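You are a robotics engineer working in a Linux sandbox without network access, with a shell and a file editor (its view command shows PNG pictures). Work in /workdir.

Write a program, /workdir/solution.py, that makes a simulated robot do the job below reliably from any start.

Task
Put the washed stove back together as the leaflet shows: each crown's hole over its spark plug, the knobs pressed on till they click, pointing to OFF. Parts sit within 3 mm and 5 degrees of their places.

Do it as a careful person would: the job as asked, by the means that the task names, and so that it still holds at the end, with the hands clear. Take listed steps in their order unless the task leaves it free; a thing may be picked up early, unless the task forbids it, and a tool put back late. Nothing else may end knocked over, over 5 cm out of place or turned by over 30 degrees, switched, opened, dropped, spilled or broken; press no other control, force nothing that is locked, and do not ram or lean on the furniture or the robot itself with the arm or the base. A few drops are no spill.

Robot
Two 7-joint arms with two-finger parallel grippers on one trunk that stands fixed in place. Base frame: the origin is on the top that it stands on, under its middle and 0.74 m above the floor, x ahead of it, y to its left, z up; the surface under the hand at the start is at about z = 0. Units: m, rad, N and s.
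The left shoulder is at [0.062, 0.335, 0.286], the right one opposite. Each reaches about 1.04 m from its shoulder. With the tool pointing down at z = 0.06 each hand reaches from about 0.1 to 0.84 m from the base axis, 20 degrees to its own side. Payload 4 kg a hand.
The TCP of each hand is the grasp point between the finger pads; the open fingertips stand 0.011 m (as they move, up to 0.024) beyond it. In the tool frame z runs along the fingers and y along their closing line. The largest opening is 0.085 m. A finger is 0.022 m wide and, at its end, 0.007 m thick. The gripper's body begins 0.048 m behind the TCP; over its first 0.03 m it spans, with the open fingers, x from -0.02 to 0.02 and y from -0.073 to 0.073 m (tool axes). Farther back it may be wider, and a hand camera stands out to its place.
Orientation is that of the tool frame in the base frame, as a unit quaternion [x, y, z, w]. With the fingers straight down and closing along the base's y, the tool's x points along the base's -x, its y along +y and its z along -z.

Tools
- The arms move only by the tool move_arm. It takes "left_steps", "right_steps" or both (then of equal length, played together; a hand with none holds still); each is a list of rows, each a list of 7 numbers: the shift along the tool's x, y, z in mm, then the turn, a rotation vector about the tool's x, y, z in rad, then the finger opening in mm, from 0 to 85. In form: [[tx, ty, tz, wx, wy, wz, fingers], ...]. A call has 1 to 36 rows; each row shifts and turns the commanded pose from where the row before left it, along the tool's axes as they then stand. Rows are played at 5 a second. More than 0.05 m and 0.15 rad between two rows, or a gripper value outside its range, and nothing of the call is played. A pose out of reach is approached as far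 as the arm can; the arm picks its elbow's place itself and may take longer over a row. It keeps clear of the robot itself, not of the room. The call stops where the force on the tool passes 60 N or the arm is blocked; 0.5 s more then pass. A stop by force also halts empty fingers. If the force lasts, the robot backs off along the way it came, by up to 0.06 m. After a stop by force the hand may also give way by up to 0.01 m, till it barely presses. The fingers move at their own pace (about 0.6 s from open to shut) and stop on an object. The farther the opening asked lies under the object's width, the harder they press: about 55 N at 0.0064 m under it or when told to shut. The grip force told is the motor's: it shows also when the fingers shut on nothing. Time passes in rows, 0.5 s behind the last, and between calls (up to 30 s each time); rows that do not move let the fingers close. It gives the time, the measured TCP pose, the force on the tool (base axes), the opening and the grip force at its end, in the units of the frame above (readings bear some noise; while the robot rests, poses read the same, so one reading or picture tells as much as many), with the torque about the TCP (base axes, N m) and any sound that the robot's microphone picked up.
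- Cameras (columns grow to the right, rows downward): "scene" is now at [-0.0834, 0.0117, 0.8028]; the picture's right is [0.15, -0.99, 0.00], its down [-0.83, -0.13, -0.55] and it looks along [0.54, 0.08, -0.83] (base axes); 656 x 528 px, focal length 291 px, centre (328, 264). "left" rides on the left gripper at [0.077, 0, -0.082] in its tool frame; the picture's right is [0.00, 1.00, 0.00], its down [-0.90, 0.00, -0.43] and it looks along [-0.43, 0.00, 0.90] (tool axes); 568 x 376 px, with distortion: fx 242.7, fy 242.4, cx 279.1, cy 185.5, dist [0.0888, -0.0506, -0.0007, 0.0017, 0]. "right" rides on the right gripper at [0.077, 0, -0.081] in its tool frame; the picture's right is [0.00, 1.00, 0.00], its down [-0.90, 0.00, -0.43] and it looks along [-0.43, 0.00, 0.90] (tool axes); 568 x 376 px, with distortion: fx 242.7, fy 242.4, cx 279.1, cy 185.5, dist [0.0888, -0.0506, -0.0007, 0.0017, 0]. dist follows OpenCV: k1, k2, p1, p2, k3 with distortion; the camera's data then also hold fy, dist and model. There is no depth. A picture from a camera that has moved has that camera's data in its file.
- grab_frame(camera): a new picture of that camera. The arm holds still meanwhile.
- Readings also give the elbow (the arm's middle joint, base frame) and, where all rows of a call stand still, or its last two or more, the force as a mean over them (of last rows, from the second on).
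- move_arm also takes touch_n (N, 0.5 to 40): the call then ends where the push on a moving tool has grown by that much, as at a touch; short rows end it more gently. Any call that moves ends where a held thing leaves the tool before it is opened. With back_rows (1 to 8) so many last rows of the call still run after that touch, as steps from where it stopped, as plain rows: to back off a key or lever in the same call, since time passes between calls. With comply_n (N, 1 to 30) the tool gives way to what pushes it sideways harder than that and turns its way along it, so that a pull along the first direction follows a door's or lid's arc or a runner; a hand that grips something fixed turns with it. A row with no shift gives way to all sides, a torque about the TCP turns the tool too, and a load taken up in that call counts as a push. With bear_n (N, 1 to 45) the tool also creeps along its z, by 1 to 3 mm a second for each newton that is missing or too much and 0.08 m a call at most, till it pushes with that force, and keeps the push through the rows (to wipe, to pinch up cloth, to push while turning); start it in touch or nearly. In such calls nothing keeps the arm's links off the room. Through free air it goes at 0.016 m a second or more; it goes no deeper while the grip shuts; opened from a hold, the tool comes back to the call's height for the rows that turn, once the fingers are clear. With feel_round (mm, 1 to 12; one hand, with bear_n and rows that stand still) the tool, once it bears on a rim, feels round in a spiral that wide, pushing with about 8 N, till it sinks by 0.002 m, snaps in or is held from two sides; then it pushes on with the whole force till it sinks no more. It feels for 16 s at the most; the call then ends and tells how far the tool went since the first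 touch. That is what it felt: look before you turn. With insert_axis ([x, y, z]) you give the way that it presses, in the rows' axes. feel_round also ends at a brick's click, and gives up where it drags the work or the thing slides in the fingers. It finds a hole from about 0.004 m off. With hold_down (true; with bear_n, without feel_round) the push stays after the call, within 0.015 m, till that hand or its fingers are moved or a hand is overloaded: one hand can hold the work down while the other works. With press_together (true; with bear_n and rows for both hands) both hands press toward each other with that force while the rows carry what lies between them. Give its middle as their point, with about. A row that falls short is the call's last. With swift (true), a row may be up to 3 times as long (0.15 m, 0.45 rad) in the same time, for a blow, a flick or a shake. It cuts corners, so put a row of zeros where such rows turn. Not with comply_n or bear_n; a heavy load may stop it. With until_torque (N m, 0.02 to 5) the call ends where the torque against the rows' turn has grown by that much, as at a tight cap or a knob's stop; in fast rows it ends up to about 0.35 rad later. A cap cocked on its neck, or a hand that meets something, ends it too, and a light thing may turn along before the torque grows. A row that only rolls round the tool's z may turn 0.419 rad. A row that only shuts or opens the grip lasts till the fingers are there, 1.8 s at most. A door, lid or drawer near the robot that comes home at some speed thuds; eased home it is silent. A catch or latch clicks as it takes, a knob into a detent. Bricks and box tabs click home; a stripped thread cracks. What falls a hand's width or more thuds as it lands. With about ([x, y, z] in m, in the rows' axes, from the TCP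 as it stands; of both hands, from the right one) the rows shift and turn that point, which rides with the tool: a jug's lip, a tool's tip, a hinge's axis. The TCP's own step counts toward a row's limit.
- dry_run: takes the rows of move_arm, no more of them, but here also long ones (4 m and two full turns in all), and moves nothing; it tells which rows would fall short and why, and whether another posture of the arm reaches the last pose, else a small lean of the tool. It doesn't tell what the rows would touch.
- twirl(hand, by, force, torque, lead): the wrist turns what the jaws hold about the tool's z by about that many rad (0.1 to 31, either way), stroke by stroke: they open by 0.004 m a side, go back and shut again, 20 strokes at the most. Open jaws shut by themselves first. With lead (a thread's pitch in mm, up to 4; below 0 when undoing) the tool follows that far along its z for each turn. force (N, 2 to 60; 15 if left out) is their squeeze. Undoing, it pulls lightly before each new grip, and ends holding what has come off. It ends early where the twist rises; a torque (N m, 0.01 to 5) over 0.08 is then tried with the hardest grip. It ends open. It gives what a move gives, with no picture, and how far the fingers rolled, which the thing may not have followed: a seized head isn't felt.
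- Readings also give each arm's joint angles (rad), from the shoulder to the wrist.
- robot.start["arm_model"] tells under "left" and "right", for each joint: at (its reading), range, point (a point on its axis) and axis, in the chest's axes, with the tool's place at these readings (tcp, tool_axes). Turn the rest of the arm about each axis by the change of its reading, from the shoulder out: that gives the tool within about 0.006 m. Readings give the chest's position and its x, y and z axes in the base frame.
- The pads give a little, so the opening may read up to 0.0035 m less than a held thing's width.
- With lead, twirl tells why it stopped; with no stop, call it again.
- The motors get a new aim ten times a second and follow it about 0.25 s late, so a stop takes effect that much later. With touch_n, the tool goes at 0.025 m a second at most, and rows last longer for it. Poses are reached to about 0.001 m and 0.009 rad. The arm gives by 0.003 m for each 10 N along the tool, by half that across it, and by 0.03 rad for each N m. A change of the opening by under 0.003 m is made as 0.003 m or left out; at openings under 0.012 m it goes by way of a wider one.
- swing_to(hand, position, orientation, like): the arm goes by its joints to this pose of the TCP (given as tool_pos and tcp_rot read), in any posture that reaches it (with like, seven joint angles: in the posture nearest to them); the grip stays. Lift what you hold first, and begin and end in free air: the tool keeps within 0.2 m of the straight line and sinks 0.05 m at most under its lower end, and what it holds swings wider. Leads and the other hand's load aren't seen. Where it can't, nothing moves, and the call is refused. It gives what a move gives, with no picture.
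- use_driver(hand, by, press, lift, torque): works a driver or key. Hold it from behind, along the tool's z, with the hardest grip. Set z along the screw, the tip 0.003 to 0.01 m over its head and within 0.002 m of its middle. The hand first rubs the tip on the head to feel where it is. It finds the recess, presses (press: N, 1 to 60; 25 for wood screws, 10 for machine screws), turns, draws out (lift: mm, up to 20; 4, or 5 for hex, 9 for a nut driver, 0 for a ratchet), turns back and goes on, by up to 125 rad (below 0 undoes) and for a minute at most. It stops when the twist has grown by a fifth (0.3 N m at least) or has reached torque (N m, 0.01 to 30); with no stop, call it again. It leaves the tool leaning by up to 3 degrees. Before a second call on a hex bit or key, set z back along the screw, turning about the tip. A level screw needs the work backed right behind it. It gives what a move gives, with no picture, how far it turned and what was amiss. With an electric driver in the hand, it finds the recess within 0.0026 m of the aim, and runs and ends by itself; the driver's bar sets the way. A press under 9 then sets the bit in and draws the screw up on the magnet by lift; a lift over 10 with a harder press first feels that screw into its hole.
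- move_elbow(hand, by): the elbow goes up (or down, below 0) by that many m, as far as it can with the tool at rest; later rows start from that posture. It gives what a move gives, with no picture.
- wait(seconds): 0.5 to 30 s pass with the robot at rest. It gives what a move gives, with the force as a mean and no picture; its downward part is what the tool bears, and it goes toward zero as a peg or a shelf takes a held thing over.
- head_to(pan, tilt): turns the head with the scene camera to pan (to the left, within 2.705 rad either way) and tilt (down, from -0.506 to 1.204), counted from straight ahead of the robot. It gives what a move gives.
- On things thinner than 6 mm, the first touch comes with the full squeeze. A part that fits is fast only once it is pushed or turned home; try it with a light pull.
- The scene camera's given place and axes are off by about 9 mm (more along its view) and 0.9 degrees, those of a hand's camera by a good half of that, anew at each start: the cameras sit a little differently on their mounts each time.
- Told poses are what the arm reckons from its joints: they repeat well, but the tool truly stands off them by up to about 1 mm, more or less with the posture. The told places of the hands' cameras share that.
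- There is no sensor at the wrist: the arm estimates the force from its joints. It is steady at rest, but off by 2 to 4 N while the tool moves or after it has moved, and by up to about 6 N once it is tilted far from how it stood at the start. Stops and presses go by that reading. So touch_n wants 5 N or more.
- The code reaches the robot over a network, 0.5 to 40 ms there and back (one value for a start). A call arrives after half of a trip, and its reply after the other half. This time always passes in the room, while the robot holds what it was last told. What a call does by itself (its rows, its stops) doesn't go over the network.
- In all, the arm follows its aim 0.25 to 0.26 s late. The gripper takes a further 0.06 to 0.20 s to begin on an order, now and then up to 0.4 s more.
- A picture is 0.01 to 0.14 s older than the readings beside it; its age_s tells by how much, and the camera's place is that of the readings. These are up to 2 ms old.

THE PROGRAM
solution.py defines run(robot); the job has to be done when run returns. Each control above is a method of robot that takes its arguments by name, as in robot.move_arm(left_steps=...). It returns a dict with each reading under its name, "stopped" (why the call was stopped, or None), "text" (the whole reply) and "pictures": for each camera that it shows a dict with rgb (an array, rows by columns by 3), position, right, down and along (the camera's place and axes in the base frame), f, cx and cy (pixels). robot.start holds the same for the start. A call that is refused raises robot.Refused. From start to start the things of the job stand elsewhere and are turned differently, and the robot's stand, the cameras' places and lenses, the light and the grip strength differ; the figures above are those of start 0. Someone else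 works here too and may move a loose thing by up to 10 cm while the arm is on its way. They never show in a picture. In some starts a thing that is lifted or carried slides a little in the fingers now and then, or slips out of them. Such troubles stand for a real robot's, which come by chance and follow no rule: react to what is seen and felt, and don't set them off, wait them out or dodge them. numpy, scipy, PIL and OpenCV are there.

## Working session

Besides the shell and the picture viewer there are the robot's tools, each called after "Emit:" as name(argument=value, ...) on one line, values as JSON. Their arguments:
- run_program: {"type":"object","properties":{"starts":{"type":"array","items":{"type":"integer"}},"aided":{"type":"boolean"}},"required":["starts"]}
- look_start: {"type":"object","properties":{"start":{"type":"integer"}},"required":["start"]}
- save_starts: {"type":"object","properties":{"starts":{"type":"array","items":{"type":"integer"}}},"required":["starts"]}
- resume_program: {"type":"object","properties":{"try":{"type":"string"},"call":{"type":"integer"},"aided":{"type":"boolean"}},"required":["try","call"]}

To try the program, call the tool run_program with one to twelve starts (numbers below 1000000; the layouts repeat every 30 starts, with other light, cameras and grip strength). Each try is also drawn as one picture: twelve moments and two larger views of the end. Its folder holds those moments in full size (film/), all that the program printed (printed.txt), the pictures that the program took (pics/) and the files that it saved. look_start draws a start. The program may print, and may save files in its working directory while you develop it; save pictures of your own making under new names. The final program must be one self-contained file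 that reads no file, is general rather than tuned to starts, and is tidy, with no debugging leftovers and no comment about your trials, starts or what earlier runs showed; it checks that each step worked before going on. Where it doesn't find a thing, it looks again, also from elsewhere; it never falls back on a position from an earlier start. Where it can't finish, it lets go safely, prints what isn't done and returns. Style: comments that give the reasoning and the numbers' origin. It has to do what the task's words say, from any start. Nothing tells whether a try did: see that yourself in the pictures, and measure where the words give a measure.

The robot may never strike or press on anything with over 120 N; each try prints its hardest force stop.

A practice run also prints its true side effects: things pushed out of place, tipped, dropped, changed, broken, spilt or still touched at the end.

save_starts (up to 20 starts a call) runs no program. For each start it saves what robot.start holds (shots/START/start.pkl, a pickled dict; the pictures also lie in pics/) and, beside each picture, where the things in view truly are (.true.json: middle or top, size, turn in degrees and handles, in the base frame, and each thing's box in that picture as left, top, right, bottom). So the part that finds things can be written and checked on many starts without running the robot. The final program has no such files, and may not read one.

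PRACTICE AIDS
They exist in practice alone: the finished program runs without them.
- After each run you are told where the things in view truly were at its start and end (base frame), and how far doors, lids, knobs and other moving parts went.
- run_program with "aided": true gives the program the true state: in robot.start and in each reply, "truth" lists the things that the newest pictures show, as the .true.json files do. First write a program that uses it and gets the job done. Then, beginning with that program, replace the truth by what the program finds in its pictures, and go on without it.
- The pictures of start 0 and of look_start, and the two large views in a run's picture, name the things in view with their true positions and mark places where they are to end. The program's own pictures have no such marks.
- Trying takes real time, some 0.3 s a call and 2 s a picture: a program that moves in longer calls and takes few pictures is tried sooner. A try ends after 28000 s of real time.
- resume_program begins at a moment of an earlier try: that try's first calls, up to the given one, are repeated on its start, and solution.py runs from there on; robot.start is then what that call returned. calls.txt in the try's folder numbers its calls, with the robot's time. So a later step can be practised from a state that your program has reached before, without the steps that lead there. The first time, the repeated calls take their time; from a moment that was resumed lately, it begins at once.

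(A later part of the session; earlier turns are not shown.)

View /workdir/m.png

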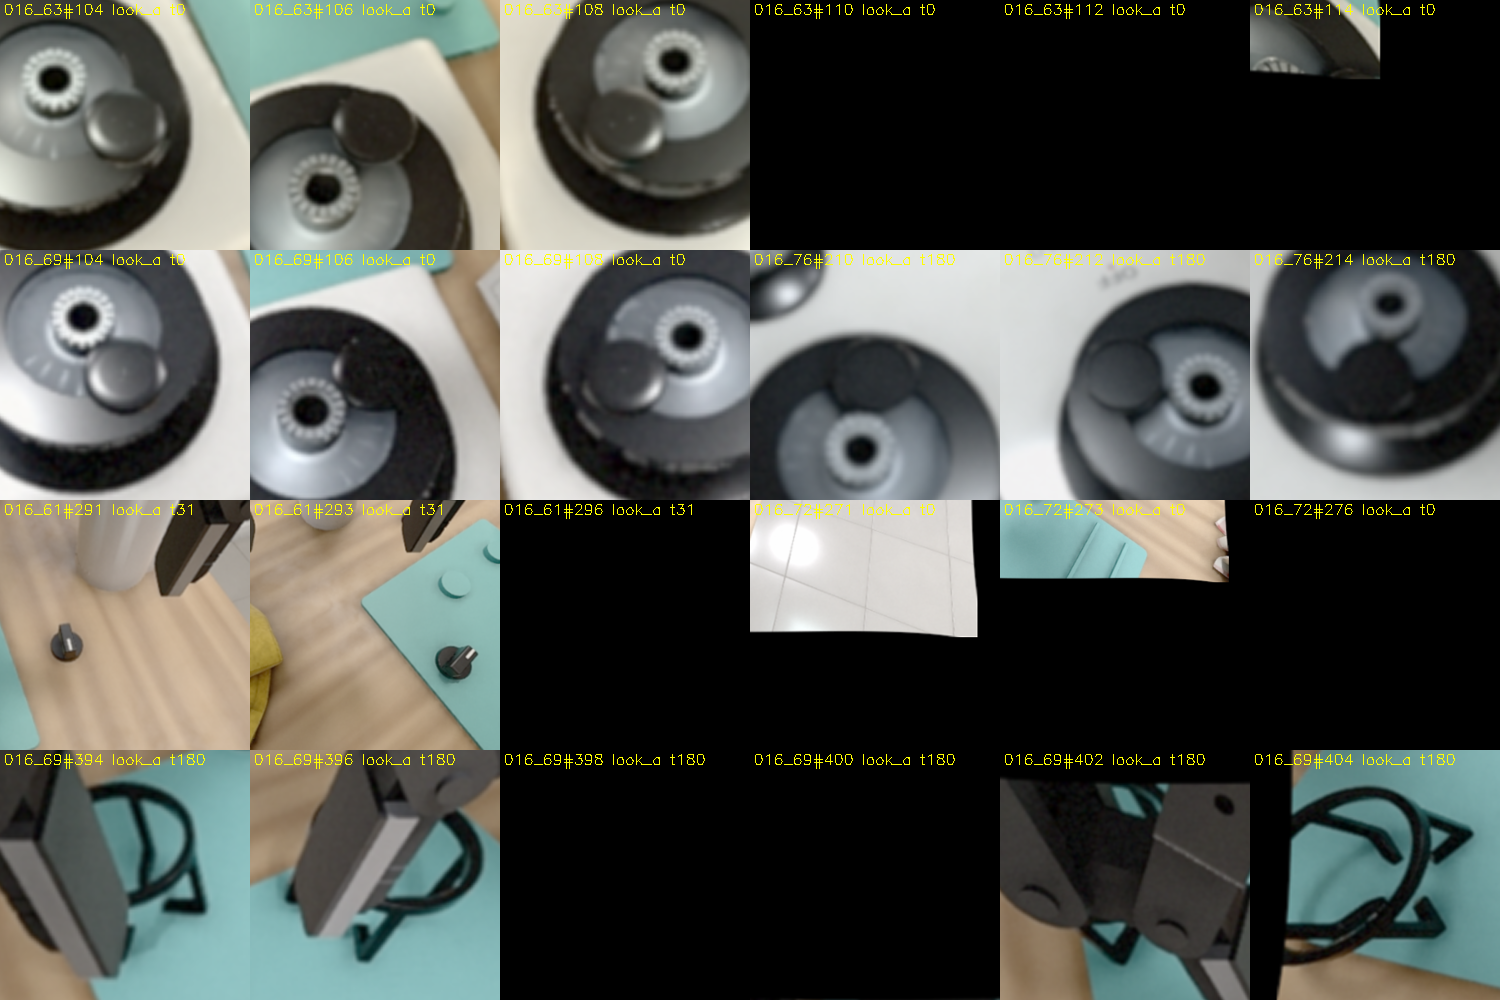

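```bash
cd /workdir && ls src dev && wc -l src/* && cat dev/build.sh && cat dev/harness.py
```

```text
dev:
ba.py
ba2.py
base.py
build.sh
c1.py
c2.py
cmd.py
cmd2.py
cmd3.py
cmd4.py
corr0.pkl
crop.py
cv.sh
e1.py
e2.py
e3.py
ed.py
ev1.py
ev2.py
f1.py
f2.py
falls.pkl
geo1.py
geo2.py
geo3.py
geo4.py
geo5.py
harness.py
land.py
lg.py
lib.py
mont.py
off.py
p1.py
p2.py
pfit.py
plugs.py
replay.py
slips.py
src_010
src_013
src_014
st.py
stove0.pkl
sv.py
t1.py
t10.py
t11.py
t12.py
t13.py
t2.py
t3.py
t4.py
t5.py
t6.py
t7.py
t8.py
t9.py
tr.py
v1.py
v2.py
v3.py
v4.py
v5.py
variants.py
x1.py
x2.py

src:
a_geo.py
b_shape.py
c_view.py
d_parts.py
e_find.py
f_arm.py
g_plan.py
h_scene.py
i_job.py
  115 src/a_geo.py
  104 src/b_shape.py
  227 src/c_view.py
  180 src/d_parts.py
  301 src/e_find.py
  195 src/f_arm.py
  171 src/g_plan.py
  155 src/h_scene.py
  507 src/i_job.py
 1955 total
#!/bin/sh
# build.sh [clean | DROP-probability]
cd /workdir; cat src/*.py > solution.py
[ "$1" = clean ] || sed "s/^_DROP = .*/_DROP = ${1:-0.0}/" dev/harness.py >> solution.py
python3 -m py_compile solution.py && wc -l solution.py


# ======================= DEV HARNESS =======================
import pickle as _pk, sys as _sys, time as _time, traceback as _tb
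np.set_printoptions(suppress=True, linewidth=200, precision=1)
_DROP = 0.0
_LOG = []; _DROPPED = []
_REC = []
def dbg(*a):
    _LOG.append(' '.join(str(x) for x in a))
def _p6(at):
    return f"[{at[0,3]:.1f} {at[1,3]:.1f} {at[2,3]:.1f} h{heading(at)/DEG:.1f} t{tilt(at)/DEG:.1f}]"
def _o6(a, b):
    o = offset(a, b); return f"({o[0]:.1f} {o[1]:.1f} {o[2]:.1f} | {o[3]/DEG:.1f} {o[4]/DEG:.1f} {o[5]/DEG:.1f})"
class _Spy:
    def __init__(s, robot):
        s.r = robot; s.start = robot.start; s.Refused = robot.Refused; s.n = 0; s.truth = robot.start.get('truth') or []; s.t = 0
        _REC.append(('start', {}, {k: v for k, v in robot.start.items()}))
    carrying = False
    def inject(s, k):
        if not s.carrying: return False
        s.carrying = False
        key = 'left_steps' if 'left_steps' in k else 'right_steps'; rows = k[key]
        if len(rows) < 6 or _RNG.random() > _DROP: return False
        at = int(_RNG.integers(len(rows)//4, len(rows)-1)); rows = [list(r) for r in rows[:at+2]]
        for r in rows[at-1:]: r[6] = min(85.0, s.held + 16)
        k[key] = rows; return True
    def __getattr__(s, name):
        def call(**k):
            s.n += 1
            fake = name == 'move_arm' and s.inject(k)
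            try: r = getattr(s.r, name)(**k)
            except s.Refused as e:
                dbg(f'#{s.n} {name} REFUSED {e}'); _REC.append((name, k, str(e))); raise
            if fake: r['text'] += '\nINJECTED: the held thing left the tool'
            slim = {kk: v for kk, v in r.items() if kk != 'pictures'}
            slim['pictures'] = {c: {a: b for a, b in p.items() if a != 'rgb'} for c, p in (r.get('pictures') or {}).items()}
            _REC.append((name, k, slim))
            s.t = r.get('t', s.t)
            if name == 'grab_frame':
                s.truth = r.get('truth') or []; dbg(f'#{s.n} pic {k["camera"]}')
            elif name == 'dry_run':
                if 'fall short' in r['text']: dbg(f'#{s.n} dry', r['text'][:260])
            else:
                h = k.get('hand') or ('left' if 'left_steps' in k else 'right')
                extra = [l[:150] for l in r['text'].split('\n') if not l.startswith(('t:', 'left_', 'right_', 'chest', 'head'))]
                opt = {a: b for a, b in k.items() if a in ('touch_n', 'bear_n', 'feel_round', 'by')}
                dbg(f"#{s.n} {name[:9]} {h[0]} t{r['t']} n{len(k.get(h+'_steps', []))}", opt or '', np.array(r[h+'_tool_pos'])*1000, 'F', r[h+'_contact_force'], 'w', round(r[h+'_gripper_width']*1000, 1), 'q', np.degrees(r[h+'_joint angles']).round().astype(int).tolist(), extra or '')
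            return r
        return call
def _H(kind): return 8 if kind is RING else kind.hull[:,2].max()
def _tr(kind, at=None):
    T = [t for t in _SPY.truth if t['name'].replace('stove ', '') == kind.name or (kind is STOVE and t['name'] == 'table stove')]
    if not T: return ''
    if at is not None: T.sort(key=lambda t: np.hypot(*(np.array(t['centre'][:2])*1000-at[:2, 3])))
    t = T[0]; yaw = t['yaw'] + (90 if kind in (KNOB, STOVE) else 45 if 'trivet' in kind.name else 0)
    if at is None: return f"TRUE {np.array(t['centre'])*1000} h{yaw} t{t['tilt']}"
    mid = carry(at, (-32.3, 12.0, -19.7) if kind is STOVE else Z*_H(kind)/2)
    return f"ERR {mid-np.array(t['centre'])*1000} dh {wrap(heading(at)-yaw*DEG, kind.period or 1e-9)/DEG:.1f} tilt {tilt(at)/DEG:.1f}/{t['tilt']}"
def _wrap(owner, name, after):
    f = owner[name] if isinstance(owner, dict) else getattr(owner, name)
    def g(*a, **k):
        r = f(*a, **k)
        try: after(r, *a, **k)
        except Exception: dbg('LOGERR', _tb.format_exc()[-300:])
        return r
    if isinstance(owner, dict): owner[name] = g
    else: setattr(owner, name, g)
_wrap(globals(), 'calibrate', lambda r, sights: dbg('  CALIB n', len(sights), [round(f.score, 2) for _, f in sights], _o6(r[0], np.eye(4)), _p6(r[1]), _tr(STOVE, r[1])))
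_wrap(globals(), 'measure', lambda r, kind, views, start, **k: dbg('  MEASURE', kind.name, len(views), _p6(r.pose), f's{r.score:.2f} n{r.count}', _tr(kind, r.pose), 'from', _o6(r.pose, start)))
_ls = lambda s, view=None: '; '.join(f"{'*' if view and x.view.told is view.told else ''}{x.kind.name} {x.pose[:3,3].round().astype(int).tolist()} {x.score:.2f}" + (f' t{tilt(x.pose)/DEG:.0f}' if tilt(x.pose) > .1 else '') for x in s.loose)
_wrap(Scene, 'update', lambda r, s, view, **k: dbg('  LOOSE', _ls(s, view)))
_wrap(Job, 'seek', lambda r, s, kind, point: dbg('  SEEK', kind.name, point, '->', [(_p6(x.pose), round(x.score, 2), _tr(kind, x.pose)) for x in s.scene.known(kind)], _tr(kind)))
_wrap(Scene, 'see_stove', lambda r, s, view, *a: dbg('  STOVE', _o6(r, s.stove)))
_wrap(globals(), 'measure_seated', lambda r, kind, views, seat: dbg('  INSEAT', kind.name, len(views), f's{r.score:.2f} n{r.count}', _o6(r.pose, seat)))
_wrap(Job, 'in_hand', lambda r, s, view, kind, hold: dbg('  INHAND', kind.name, _o6(inverse(view.tool)@r.pose, inverse(hold.tool)), f's{r.score:.2f} n{r.count}', _tr(kind, r.pose)))
_pl = lambda p: f"c{p.cost:.1f} {p.arm.name} pitch {p.hold.pitch} w{p.hold.width} roll {p.arm.stance(p.start@p.hold.tool)[5]/DEG:.0f}->{p.arm.stance(p.goal.pose@p.hold.tool)[5]/DEG:.0f} goal {_p6(p.goal.pose)} {'' if p.goal.place else 'STOPOVER'}"
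_wrap(Job, 'choose', lambda r, s, part, arms: dbg('  PLAN', part.kind.name, len(r), r and _pl(r[0])))
_wrap(Job, 'feasible', lambda r, s, o: r is o[0] or dbg('  OTHER PLAN', _pl(r)))
_wrap(Job, 'probe', lambda r, s, tool: dbg('  PROBE', _o6(s.arm.tool, tool), f'h {r:.2f}'))
def _seated(r, s, place, view):
    ts = [t for t in _SPY.truth if t['name'] == 'table stove']; at = s.scene.stove @ place.at
    if ts: at = pose(np.r_[np.array(ts[0]['centre'][:2])*1000, PLATE_HEIGHT], turn(Z*heading(s.scene.stove))) @ pose((32.3, -12, 0)) @ place.at
    dbg('  SEATED', r, place.kind.name, _tr(place.kind, at))
_wrap(Job, 'check', _seated)
def _before(name, text):
    f = getattr(Job, name)
    def g(s, *a): dbg(text(s, *a)); return f(s, *a)
    setattr(Job, name, g)
_before('move', lambda s, kind: f'===== {kind.name} t{_SPY.t}')
_before('audit', lambda s: f'===== AUDIT t{_SPY.t}')
_SKIP = _DROP > 0.45
if _SKIP:   # data gathering: a part that can't be had is skipped
    _assemble = Job.assemble; ATTEMPTS = 3
    def _asm(s):
        while s.scene.empty:
            _assemble(s)
            if s.scene.empty:
                p = s.scene.empty[0]; dbg('!! SKIP', p.kind.name); s.scene.places.remove(p); s.scene.astray.pop(p.kind, None); s.is_upset = False
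                for q in s.scene.empty:
                    if apart(q.at, p.at) < 1 and q.kind.family != 'trivet': s.scene.places.remove(q)
    Job.assemble = _asm
    Job.audit = lambda s: setattr(s, 'is_upset', False)
_bring = Job.bring
def _br(s, kind, plan, at):
    _SPY.carrying = bool(plan.goal.place) and at is plan.goal.pose and (plan.goal.place not in _DROPPED or not _SKIP); _DROPPED.append(plan.goal.place); _SPY.held = plan.hold.width; return _bring(s, kind, plan, at)
Job.bring = _br
_LOOKS = []
_look = Arm.look
def _spy_look(arm):
    v = _look(arm); fr = _sys._getframe(1); st = []; kind = plan = sc = None
    while fr:
        st.append(fr.f_code.co_name); L = fr.f_locals; kind = kind or L.get('kind'); plan = plan or L.get('plan'); sc = sc or getattr(L.get('self'), 'scene', None); fr = fr.f_back
    _LOOKS.append(dict(call=_SPY.n, hand=arm.name, tool=arm.tool, width=arm.width, mount=arm.mount_error, told=v.told, stack=[x for x in st if x != 'g'][:5], kind=kind and kind.name, truth=_SPY.truth,
        stove=sc and sc.stove, filled=sc and [(p.kind.name, p.at) for p in sc.filled], loose=sc and [(s.kind.name, s.pose, s.score) for s in sc.loose],
        hold=plan and plan.hold.tool, pitch=plan and plan.hold.pitch, goal=plan and plan.goal.pose))
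    return v
Arm.look = _spy_look
_print = print
def _save():
    open('log.txt', 'w').write('\n'.join(_LOG)+'\n'); _pk.dump(_REC, open('rec.pkl', 'wb')); _pk.dump(_LOOKS, open('looks.pkl', 'wb'))
def print(*a):
    dbg('!!', *a); _print(*a)
    if getattr(_SPY.r, 'offline', None) is not True: _save()
_run = run
def run(robot):
    global _SPY, _RNG
    _SPY = _Spy(robot); _RNG = np.random.default_rng(int(robot.start['pictures']['left']['f']*1000) + int(_DROP*1000))
    try: _run(_SPY)
    except Exception: dbg(_tb.format_exc()); _print(_tb.format_exc()[-600:])
    finally:
        if getattr(robot, 'offline', None) is not True:
            open('log.txt', 'w').write('\n'.join(_LOG)+'\n'); _pk.dump(_REC, open('rec.pkl', 'wb')); _pk.dump(_LOOKS, open('looks.pkl', 'wb'))
```

```bash
cd /workdir && cat src/a_*.py src/b_*.py src/c_*.py
```

```text
"""Puts the washed table stove back together as its leaflet shows.

Order: crowns, ring, caps, trivets, knobs. Everything is found with the two hand cameras, by
fitting the edges of simple shape models to their pictures.

Lengths are in mm. A pose is a 4 x 4 matrix in the base frame unless its name says otherwise.
"""
import contextlib
import copy
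import functools
import itertools
from collections import Counter, namedtuple
from dataclasses import dataclass

import cv2
import numpy as np
from scipy.linalg import block_diag
from scipy.optimize import least_squares
from scipy.spatial import ConvexHull
from scipy.spatial.distance import cdist
from scipy.spatial.transform import Rotation

# ---------------------------------------------------------------------------------- geometry

X, Y, Z = np.eye(3)
DEG = np.pi / 180


def turn(vector):
    """The rotation matrix of a rotation vector."""
    return cv2.Rodrigues(np.array(vector, float))[0]


def rotvec(matrix):
    return Rotation.from_matrix(matrix[:3, :3]).as_rotvec()


def pose(place=(0, 0, 0), axes=np.eye(3)):
    matrix = np.eye(4)
    matrix[:3, :3], matrix[:3, 3] = axes, place
    return matrix


def spin(axis, angle):
    return pose(axes=turn(axis * angle))


def inverse(at):
    return pose(-at[:3, 3] @ at[:3, :3], at[:3, :3].T)


def carry(at, points):
    """Points of a body's own frame, in the frame where the body has the pose `at`."""
    return np.asarray(points, float) @ at[:3, :3].T + at[:3, 3]


def nudge(at, step):
    """A pose shifted by step[:3] and turned about its own origin by step[3:]."""
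    return pose(at[:3, 3] + step[:3], turn(step[3:6]) @ at[:3, :3])


def offset(at, origin):
    """The step that nudge needs to get from `origin` to `at`."""
    return np.r_[at[:3, 3] - origin[:3, 3], rotvec(at[:3, :3] @ origin[:3, :3].T)]


def raised(at, by):
    return pose(Z * by) @ at


def backed(at, by):
    """A tool pose drawn back along its own axis."""
    return at @ pose(-Z * by)


def wrap(angle, period=2 * np.pi):
    return (angle + period / 2) % period - period / 2


def unit(vectors):
    return vectors / (np.linalg.norm(vectors, axis=-1, keepdims=True) + 1e-12)


def apart(a, b):
    """The level distance between two poses."""
    return float(np.hypot(*(a[:2, 3] - b[:2, 3])))


def lean_of(up):
    """The shortest rotation vector that takes the vertical to the direction `up`."""
    return unit(np.cross(Z, up)) * np.arccos(np.clip(up[2], -1, 1))


def tilt(at):
    return float(np.arccos(np.clip(at[2, 2], -1, 1)))


def levelled(at):
    return pose(at[:3, 3], turn(-lean_of(at[:3, 2])) @ at[:3, :3])


def heading(at):
    flat = levelled(at)
    return float(np.arctan2(flat[1, 0], flat[0, 0]))


def rim(radius, height, count):
    angles = np.arange(count) * 2 * np.pi / count
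    return np.c_[radius * np.cos(angles), radius * np.sin(angles), np.full(count, float(height))]


def corners(x, y, z):
    return np.array(list(itertools.product(x, y, z)), float)


# -------------------------------------------------------------------------------- shape models

# How much these count as an edge, going to its bright side: a step up in brightness, one up in
# colourfulness, and the two steps down. Glossy black can glare brighter than what lies round it.
# Bare metal may be brighter or darker than what lies round it.
GREY, COLOUR, METAL = (1, 0, 0, 0), (0, 0.6, 0, 0), (0.8, 0.5, 0.8, 0)
GLOSSY, STRIPE, COLOURED_INSIDE = (1, 0.7, 0, 0), (1, 0, 0.7, 0), (0.5, 0, 0, 0.5)


class Shape:
    """A body as the cameras see it: points along its edges, and the convex solids it fills.

    An edge point is either on a crease of a dark body, which shows only while it lies on the
    body's outline, or on a mark, a step in brightness that shows whenever its face does.
    """

    def __init__(self):
        self.solids = []
        self.points, self.along, self.face, self.other = (np.zeros((0, 3)) for _ in range(4))
        self.mix, self.is_mark = np.zeros((0, 4)), np.zeros(0, bool)

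    def _add(self, points, along, face, other, is_mark, mix=GREY):
        """`other` is a crease's second face, or the way to a mark's brighter side."""
        new = np.broadcast_arrays(points, along, face, other)
        old = self.points, self.along, self.face, self.other
        self.points, self.along, self.face, self.other = map(np.vstack, zip(old, new))
        self.mix = np.vstack([self.mix, np.tile(mix, (len(points), 1))])
        self.is_mark = np.r_[self.is_mark, np.full(len(points), is_mark)]

    def _line(self, start, end, spacing, *look):
        count = max(1, round(np.linalg.norm(end - start) / spacing))
        points = start + (np.arange(count)[:, None] + 0.5) / count * (end - start)
        self._add(points, unit(end - start), *look)

    @staticmethod
    def _sides(profile):
        """The outward normals of a counter-clockwise polygon's sides."""
        steps = np.roll(profile, -1, 0) - profile
        return unit(steps[:, ::-1] * (1, -1))

    def fill(self, profile, centre=(0, 0, 0)):
        """A solid turned about z from a convex, counter-clockwise (radius, height) polygon."""
        spokes = np.stack([rim(radius, height, 24) + centre for radius, height in profile], 1)
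        if min(radius for radius, _ in profile) > 0:
            self.solids += list(np.concatenate([spokes, np.roll(spokes, 1, 0)], 1))
        else:
            self.solids.append(spokes.reshape(-1, 3))
        return self

    def turned(self, profile, count, centre=(0, 0, 0), mix=GREY):
        """Such a solid, with its outline."""
        sides, out = self._sides(np.array(profile, float)), rim(1, 0, count)
        for i, (radius, height) in enumerate(profile):
            if radius > 0:
                faces = [out * sides[k, 0] + Z * sides[k, 1] for k in (i - 1, i)]
                self._add(out * radius + Z * height + centre, np.cross(Z, out), *faces, False, mix)
        return self.fill(profile, centre)

    def drum(self, radius, bottom, top, count, mix):
        """An upright cylinder with its outline."""
        return self.turned([(0, bottom), (radius, bottom), (radius, top), (0, top)], count, mix=mix)

    def brim(self, radius, height, count, mix, facing=1):
        """The edge of a round top face whose wall mirrors the table, and so has no clear foot."""
        out = rim(1, 0, count)
        self._add(out * radius + Z * height, np.cross(Z, out), Z, facing * out, False, mix)
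        return self

    def post(self, radius, height, centre, mix):
        """An upright pin, with the outline of its flanks."""
        out = rim(1, 0, 16)
        for before, after in zip(np.roll(out, 1, 0), out):
            foot = centre + unit(before + after) * radius
            self._line(foot, foot + Z * height, 1.5, before, after, False, mix)
        return self.fill([(0, 0), (radius, 0), (radius, height), (0, height)], centre)

    def slab(self, profile, thickness, angle=0.0, spacing=3.0, mix=GREY):
        """A plate cut to a convex, counter-clockwise (x, z) polygon and turned about z."""
        axes = turn(Z * angle)
        plane, across = axes[:, ::2].T, axes[:, 1]
        profile = np.array(profile, float)
        tips, sides, half = profile @ plane, self._sides(profile) @ plane, across * thickness / 2
        for i, tip in enumerate(tips):
            self._line(tip - half, tip + half, spacing, sides[i - 1], sides[i], False, mix)
            for sign in (-1, 1):
                self._line(tips[i - 1] + sign * half, tip + sign * half, spacing,
                           sides[i - 1], sign * across, False, mix)
        self.solids.append(np.vstack([tips - half, tips + half]))
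        return self

    def stroke(self, start, end, bright, angle=0.0, spacing=1.5, mix=GREY):
        """A straight mark on a level face, turned about z."""
        axes = turn(Z * angle)
        self._line(axes @ start, axes @ end, spacing, Z, axes @ bright, True, mix)
        return self

    def circle(self, radius, centre, count, mix=GREY, bright_outside=True, face=Z):
        """A round mark on a level face."""
        out = rim(1, 0, count)
        self._add(out * radius + centre, np.cross(Z, out), face, out if bright_outside else -out,
                  True, mix)
        return self


# ------------------------------------------------------------------------------------ the hand

def fingertip(opening):
    """How far the fingertips stand beyond the TCP.

    They swing on 56 mm links: 11 mm beyond it when open, 24 mm when shut.
    """
    return 11 + 56 * (np.sqrt(1 - ((opening / 2 - 5.5) / 56) ** 2) - 0.751)


def finger_solids(opening):
    """Convex solids round both fingers and their links, in the tool frame."""
    inner, tip = opening / 2, fingertip(opening)
    pad = corners((-11, 11), (inner, inner + 7), (tip - 40, tip))
    rib = corners((-9, 9), (inner + 7, inner + 13), (tip - 40, tip - 4))
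    outer_link = np.vstack([corners((-14, 14), (inner + 3, inner + 14), [tip - 38]),
                            corners((-14, 14), (inner + 3, inner + 33), [tip - 45]),
                            corners((-14, 14), (30, 70), [tip - 85])])
    inner_link = np.vstack([corners((-20, 20), (inner + 1, inner + 13), [tip - 42]),
                            corners((-20, 20), (6, 20), [-75])])
    return [solid * (1, side, 1)
            for solid in (pad, rib, outer_link, inner_link) for side in (-1, 1)]


# ------------------------------------------------------------------------------------ pictures

def camera_pose(picture):
    left, _, right = np.linalg.svd(np.array([picture[k] for k in ("right", "down", "along")]).T)
    return pose(np.array(picture["position"]) * 1000, left @ right)


def slopes(layers):
    """The directions in which brightness and colourfulness rise, fading where they barely do."""
    fields = []
    for layer, faint in ((np.log(layers[..., 0] + 15), 0.05), (layers[..., 1].copy(), 0.025)):
        rise = [cv2.Sobel(layer, cv2.CV_32F, *order, scale=1 / 8) for order in ((1, 0), (0, 1))]
        size = cv2.magnitude(*rise) + faint
        fields += [part / size for part in rise]
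    return np.dstack(fields)


def weighed(rises, mix):
    """Rises in brightness and colourfulness, at many places for each edge point, as edges."""
    return np.maximum(rises * mix[:, None, :2], rises * -mix[:, None, 2:]).sum(2)


class View:
    """A hand camera's picture, freed of lens distortion, with the camera's pose."""

    def __init__(self, picture, tool, opening, mount_error):
        self.focal = np.array([picture["f"], picture.get("fy", picture["f"])])
        self.centre = np.array([picture["cx"], picture["cy"]])
        lens = np.diag([*self.focal, 1.0])
        lens[:2, 2] = self.centre
        rgb = np.ascontiguousarray(picture["rgb"], np.uint8)
        maps = cv2.initUndistortRectifyMap(lens, np.array(picture.get("dist", np.zeros(5)), float),
                                           None, lens, rgb.shape[1::-1], cv2.CV_32FC1)
        colour = cv2.remap(rgb.astype(np.float32), *maps, cv2.INTER_CUBIC).clip(0, 255)
        self.colour = cv2.GaussianBlur(colour, (0, 0), 0.6)
        red, green, blue = self.colour.transpose(2, 0, 1)
        self.grey = cv2.cvtColor(self.colour, cv2.COLOR_RGB2GRAY)
        # The teal mats and the wood have colour and the parts have none. That sets a part off
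        # even where it is bare metal, has a highlight or borders on its own shadow.
        tint = np.maximum(green - red, red - blue).clip(0) / (self.grey + 25)
        self.layers = np.dstack([self.grey, cv2.GaussianBlur(tint.clip(0, 0.6), (0, 0), 0.6)])
        self.slopes = slopes(self.layers)
        self.outside = cv2.remap(np.zeros(rgb.shape[:2], np.uint8), *maps, cv2.INTER_NEAREST,
                                 borderValue=1)
        self.outside[[0, -1]] = self.outside[:, [0, -1]] = 1
        self.told, self.tool, self.opening = camera_pose(picture), tool, opening
        self.calibrate(mount_error)

    def calibrate(self, mount_error):
        self.pose = self.told @ mount_error
        fingers = self.silhouette(finger_solids(self.opening), self.tool)
        self.hidden = cv2.dilate(fingers | self.outside, np.ones((5, 5), np.uint8))

    def project(self, points):
        local = (points - self.pose[:3, 3]) @ self.pose[:3, :3]
        return local[..., :2] / np.maximum(local[..., 2:], 1.0) * self.focal + self.centre

    def lift(self, pixel, height):
        """The point at this height that a pixel shows."""
        ray = self.pose[:3, :3] @ np.r_[(pixel - self.centre) / self.focal, 1]
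        return self.pose[:3, 3] + ray * (height - self.pose[2, 3]) / min(ray[2], -1e-3)

    def silhouette(self, solids, at):
        mask = np.zeros(self.grey.shape, np.uint8)
        for solid in solids:
            pixels = (self.project(carry(at, solid)) * 16).clip(-2e5, 2e5).astype(np.int32)
            cv2.fillConvexPoly(mask, cv2.convexHull(pixels), 1, cv2.LINE_8, 4)
        return mask

    def without(self, *bodies):
        """This view less what lies behind these (solids, pose), or is lost against their black."""
        rest = copy.copy(self)
        for solids, at in bodies:
            rest.hidden = rest.hidden | cv2.dilate(self.silhouette(solids, at), None)
        return rest

    def without_outlines(self, *bodies):
        """This view less the outlines of these (solids, pose), so that what lies on them shows."""
        rest = copy.copy(self)
        for solids, at in bodies:
            body = self.silhouette(solids, at)
            rest.hidden = rest.hidden | cv2.morphologyEx(body, cv2.MORPH_GRADIENT, None)
        return rest

    def uncovered(self):
        other = copy.copy(self)
        other.hidden = np.zeros_like(self.hidden)
        return other

    def moved(self, by):
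        other = copy.copy(self)
        other.pose = by @ self.pose
        return other

    def shifted(self, pixels):
        other = copy.copy(self)
        other.centre = self.centre + pixels
        return other

    @staticmethod
    def read(image, pixels, how=cv2.INTER_LINEAR):
        size = pixels.shape[:-1] + image.shape[2:]
        if not pixels.size:
            return np.zeros(size, image.dtype)
        grid = pixels.astype(np.float32).reshape(len(pixels), -1, 2).clip(-1, 9999)
        return cv2.remap(image, grid, None, how, borderMode=cv2.BORDER_REPLICATE).reshape(size)

    def shows(self, points):
        return self.read(self.hidden, self.project(points), cv2.INTER_NEAREST) == 0

    def edges(self, shape, at):
        """The shape's edge points that this view should show.

        Gives their numbers, their pixels, the picture's direction to their brighter side, and
        how many pixels they move that way for each mm along the base axes.
        """
        axes = at[:3, :3]
        rays = unit(shape.points - carry(inverse(at), self.pose[:3, 3]))
        first, second = (rays * shape.face).sum(1), (rays * shape.other).sum(1)
        index = np.flatnonzero(np.where(shape.is_mark, first < -0.3, first * second < 0))
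        is_mark, points = shape.is_mark[index], carry(at, shape.points[index])
        bright = shape.other[index] + shape.face[index] * ~is_mark[:, None]
        across = np.cross(shape.along[index], rays[index])
        across *= np.sign((across * bright).sum(1))[:, None]
        across = across @ axes.T
        normals = (across @ self.pose[:3, :2]) / self.focal
        length = np.linalg.norm(normals, axis=1, keepdims=True) + 1e-12
        normals /= length
        depth = np.maximum((points - self.pose[:3, 3]) @ self.pose[:3, 2:3], 1.0)
        gain, pixels = across / length / depth, self.project(points)
        beside = pixels + 2 * normals
        keep = self.shows(points) & (self.read(self.hidden, beside, cv2.INTER_NEAREST) == 0)
        if not is_mark.all():
            body = self.silhouette(shape.solids, at)
            keep &= is_mark | (self.read(body, beside, cv2.INTER_NEAREST) == 0)
        return index[keep], pixels[keep], normals[keep], gain[keep]

    def steps(self, mix, pixels, normals, reach):
        """Along each normal: how far off the likeliest step is, and its contrast."""
        marks = np.arange(-reach - 1.5, reach + 1.6, 0.5)
        lines = self.read(self.layers, pixels[:, None] + marks[:, None] * normals[:, None])
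        lines[..., 0] /= 2 * lines[..., 0].mean(1, keepdims=True) + 30
        rise = weighed(lines[:, 4:] - lines[:, :-4], mix)
        before, here, after = rise[:, :-2], rise[:, 1:-1], rise[:, 2:]
        marks = marks[3:-3]
        contrast = here * (here >= before) * (here >= after)
        best = np.argmax(contrast * np.exp(-(marks / reach) ** 2), 1)
        pick = np.arange(len(best)), best
        bend = np.minimum(before[pick] - 2 * here[pick] + after[pick], -1e-6)
        return marks[best] + (0.25 * (before - after)[pick] / bend).clip(-0.5, 0.5), contrast[pick]


def firmness(shift, turns, axes=np.eye(3), pivot=(0, 0, 0)):
    """The weight matrix of a belief that a pose is right to these mm and degrees.

    They count along and about `axes`, at the point that lies `pivot` from the pose's origin.
    """
    frame = np.kron(np.eye(2), axes.T)
    frame[:3, 3:] = axes.T @ np.cross(np.eye(3), pivot).T
    spread = np.r_[np.broadcast_to(shift, 3), np.broadcast_to(turns, 3) * DEG]
    return frame.T @ np.diag(spread ** -2.0) @ frame


class Fit:
    """The pose in which a shape's edges best meet the edges in some views.

    `score` is the share of the expected edge points that has a clear edge within about a pixel,
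    and `weight` tells how firmly the pictures alone hold each direction of the pose. The arm
    sways by half a millimetre, so all views but the first may shift a little to agree with it.
    """

    BLEED = 0.35    # px that a bright side bleeds over an edge, from blur under the camera's gamma
    FAINT = 0.06    # the contrast below which a step may be grain or a soft shadow
    SWAY = 0.5      # px

    def __init__(self, shape, views, start, belief, prior=None, reaches=(6, 4, 3, 2, 2)):
        # The unknowns besides the pose: the bleed's error, then two shifts for each view.
        extras = np.zeros(1 + 2 * len(views))
        spread = np.r_[0.1, 1e-3, 1e-3, np.full(len(extras) - 3, self.SWAY)]
        hold, prior = block_diag(belief, np.diag(spread ** -2)), start if prior is None else prior
        self.pose, self.views = start, views
        for reach in reaches:
            slopes, errors, trust = [], [], []
            for view, own in zip(self.views, np.eye(len(views))):
                index, pixels, normals, gain = view.edges(shape, self.pose)
                found, contrast = view.steps(shape.mix[index], pixels, normals, reach)
                lever = np.cross(shape.points[index] @ self.pose[:3, :3].T, gain)
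                slopes.append(np.c_[gain, lever, -np.ones(len(gain)), np.kron(own, normals)])
                errors.append(found + self.BLEED + extras[0])
                trust.append((contrast / self.FAINT - 0.5).clip(0, 1))
            slopes, errors, trust = map(np.concatenate, (slopes, errors, trust))
            pull, miss = hold @ np.r_[offset(prior, self.pose), -extras], errors
            for softness in (0.6, 0.4, 0.3):
                weighted = slopes.T * trust / (1 + (miss / (softness * reach)) ** 2) ** 2
                step = np.linalg.solve(weighted @ slopes + hold, weighted @ errors + pull)
                miss = errors - slopes @ step
            self.pose, extras = nudge(self.pose, step), extras + step[6:]
            self.views = [view.shifted(by) for view, by in zip(views, extras[1:].reshape(-1, 2))]
        self.weight = (weighted @ slopes)[:6, :6]
        self.count = len(miss)
        self.score = float((trust * np.exp(-miss ** 2 / 1.5)).sum() / max(self.count, 12))
```

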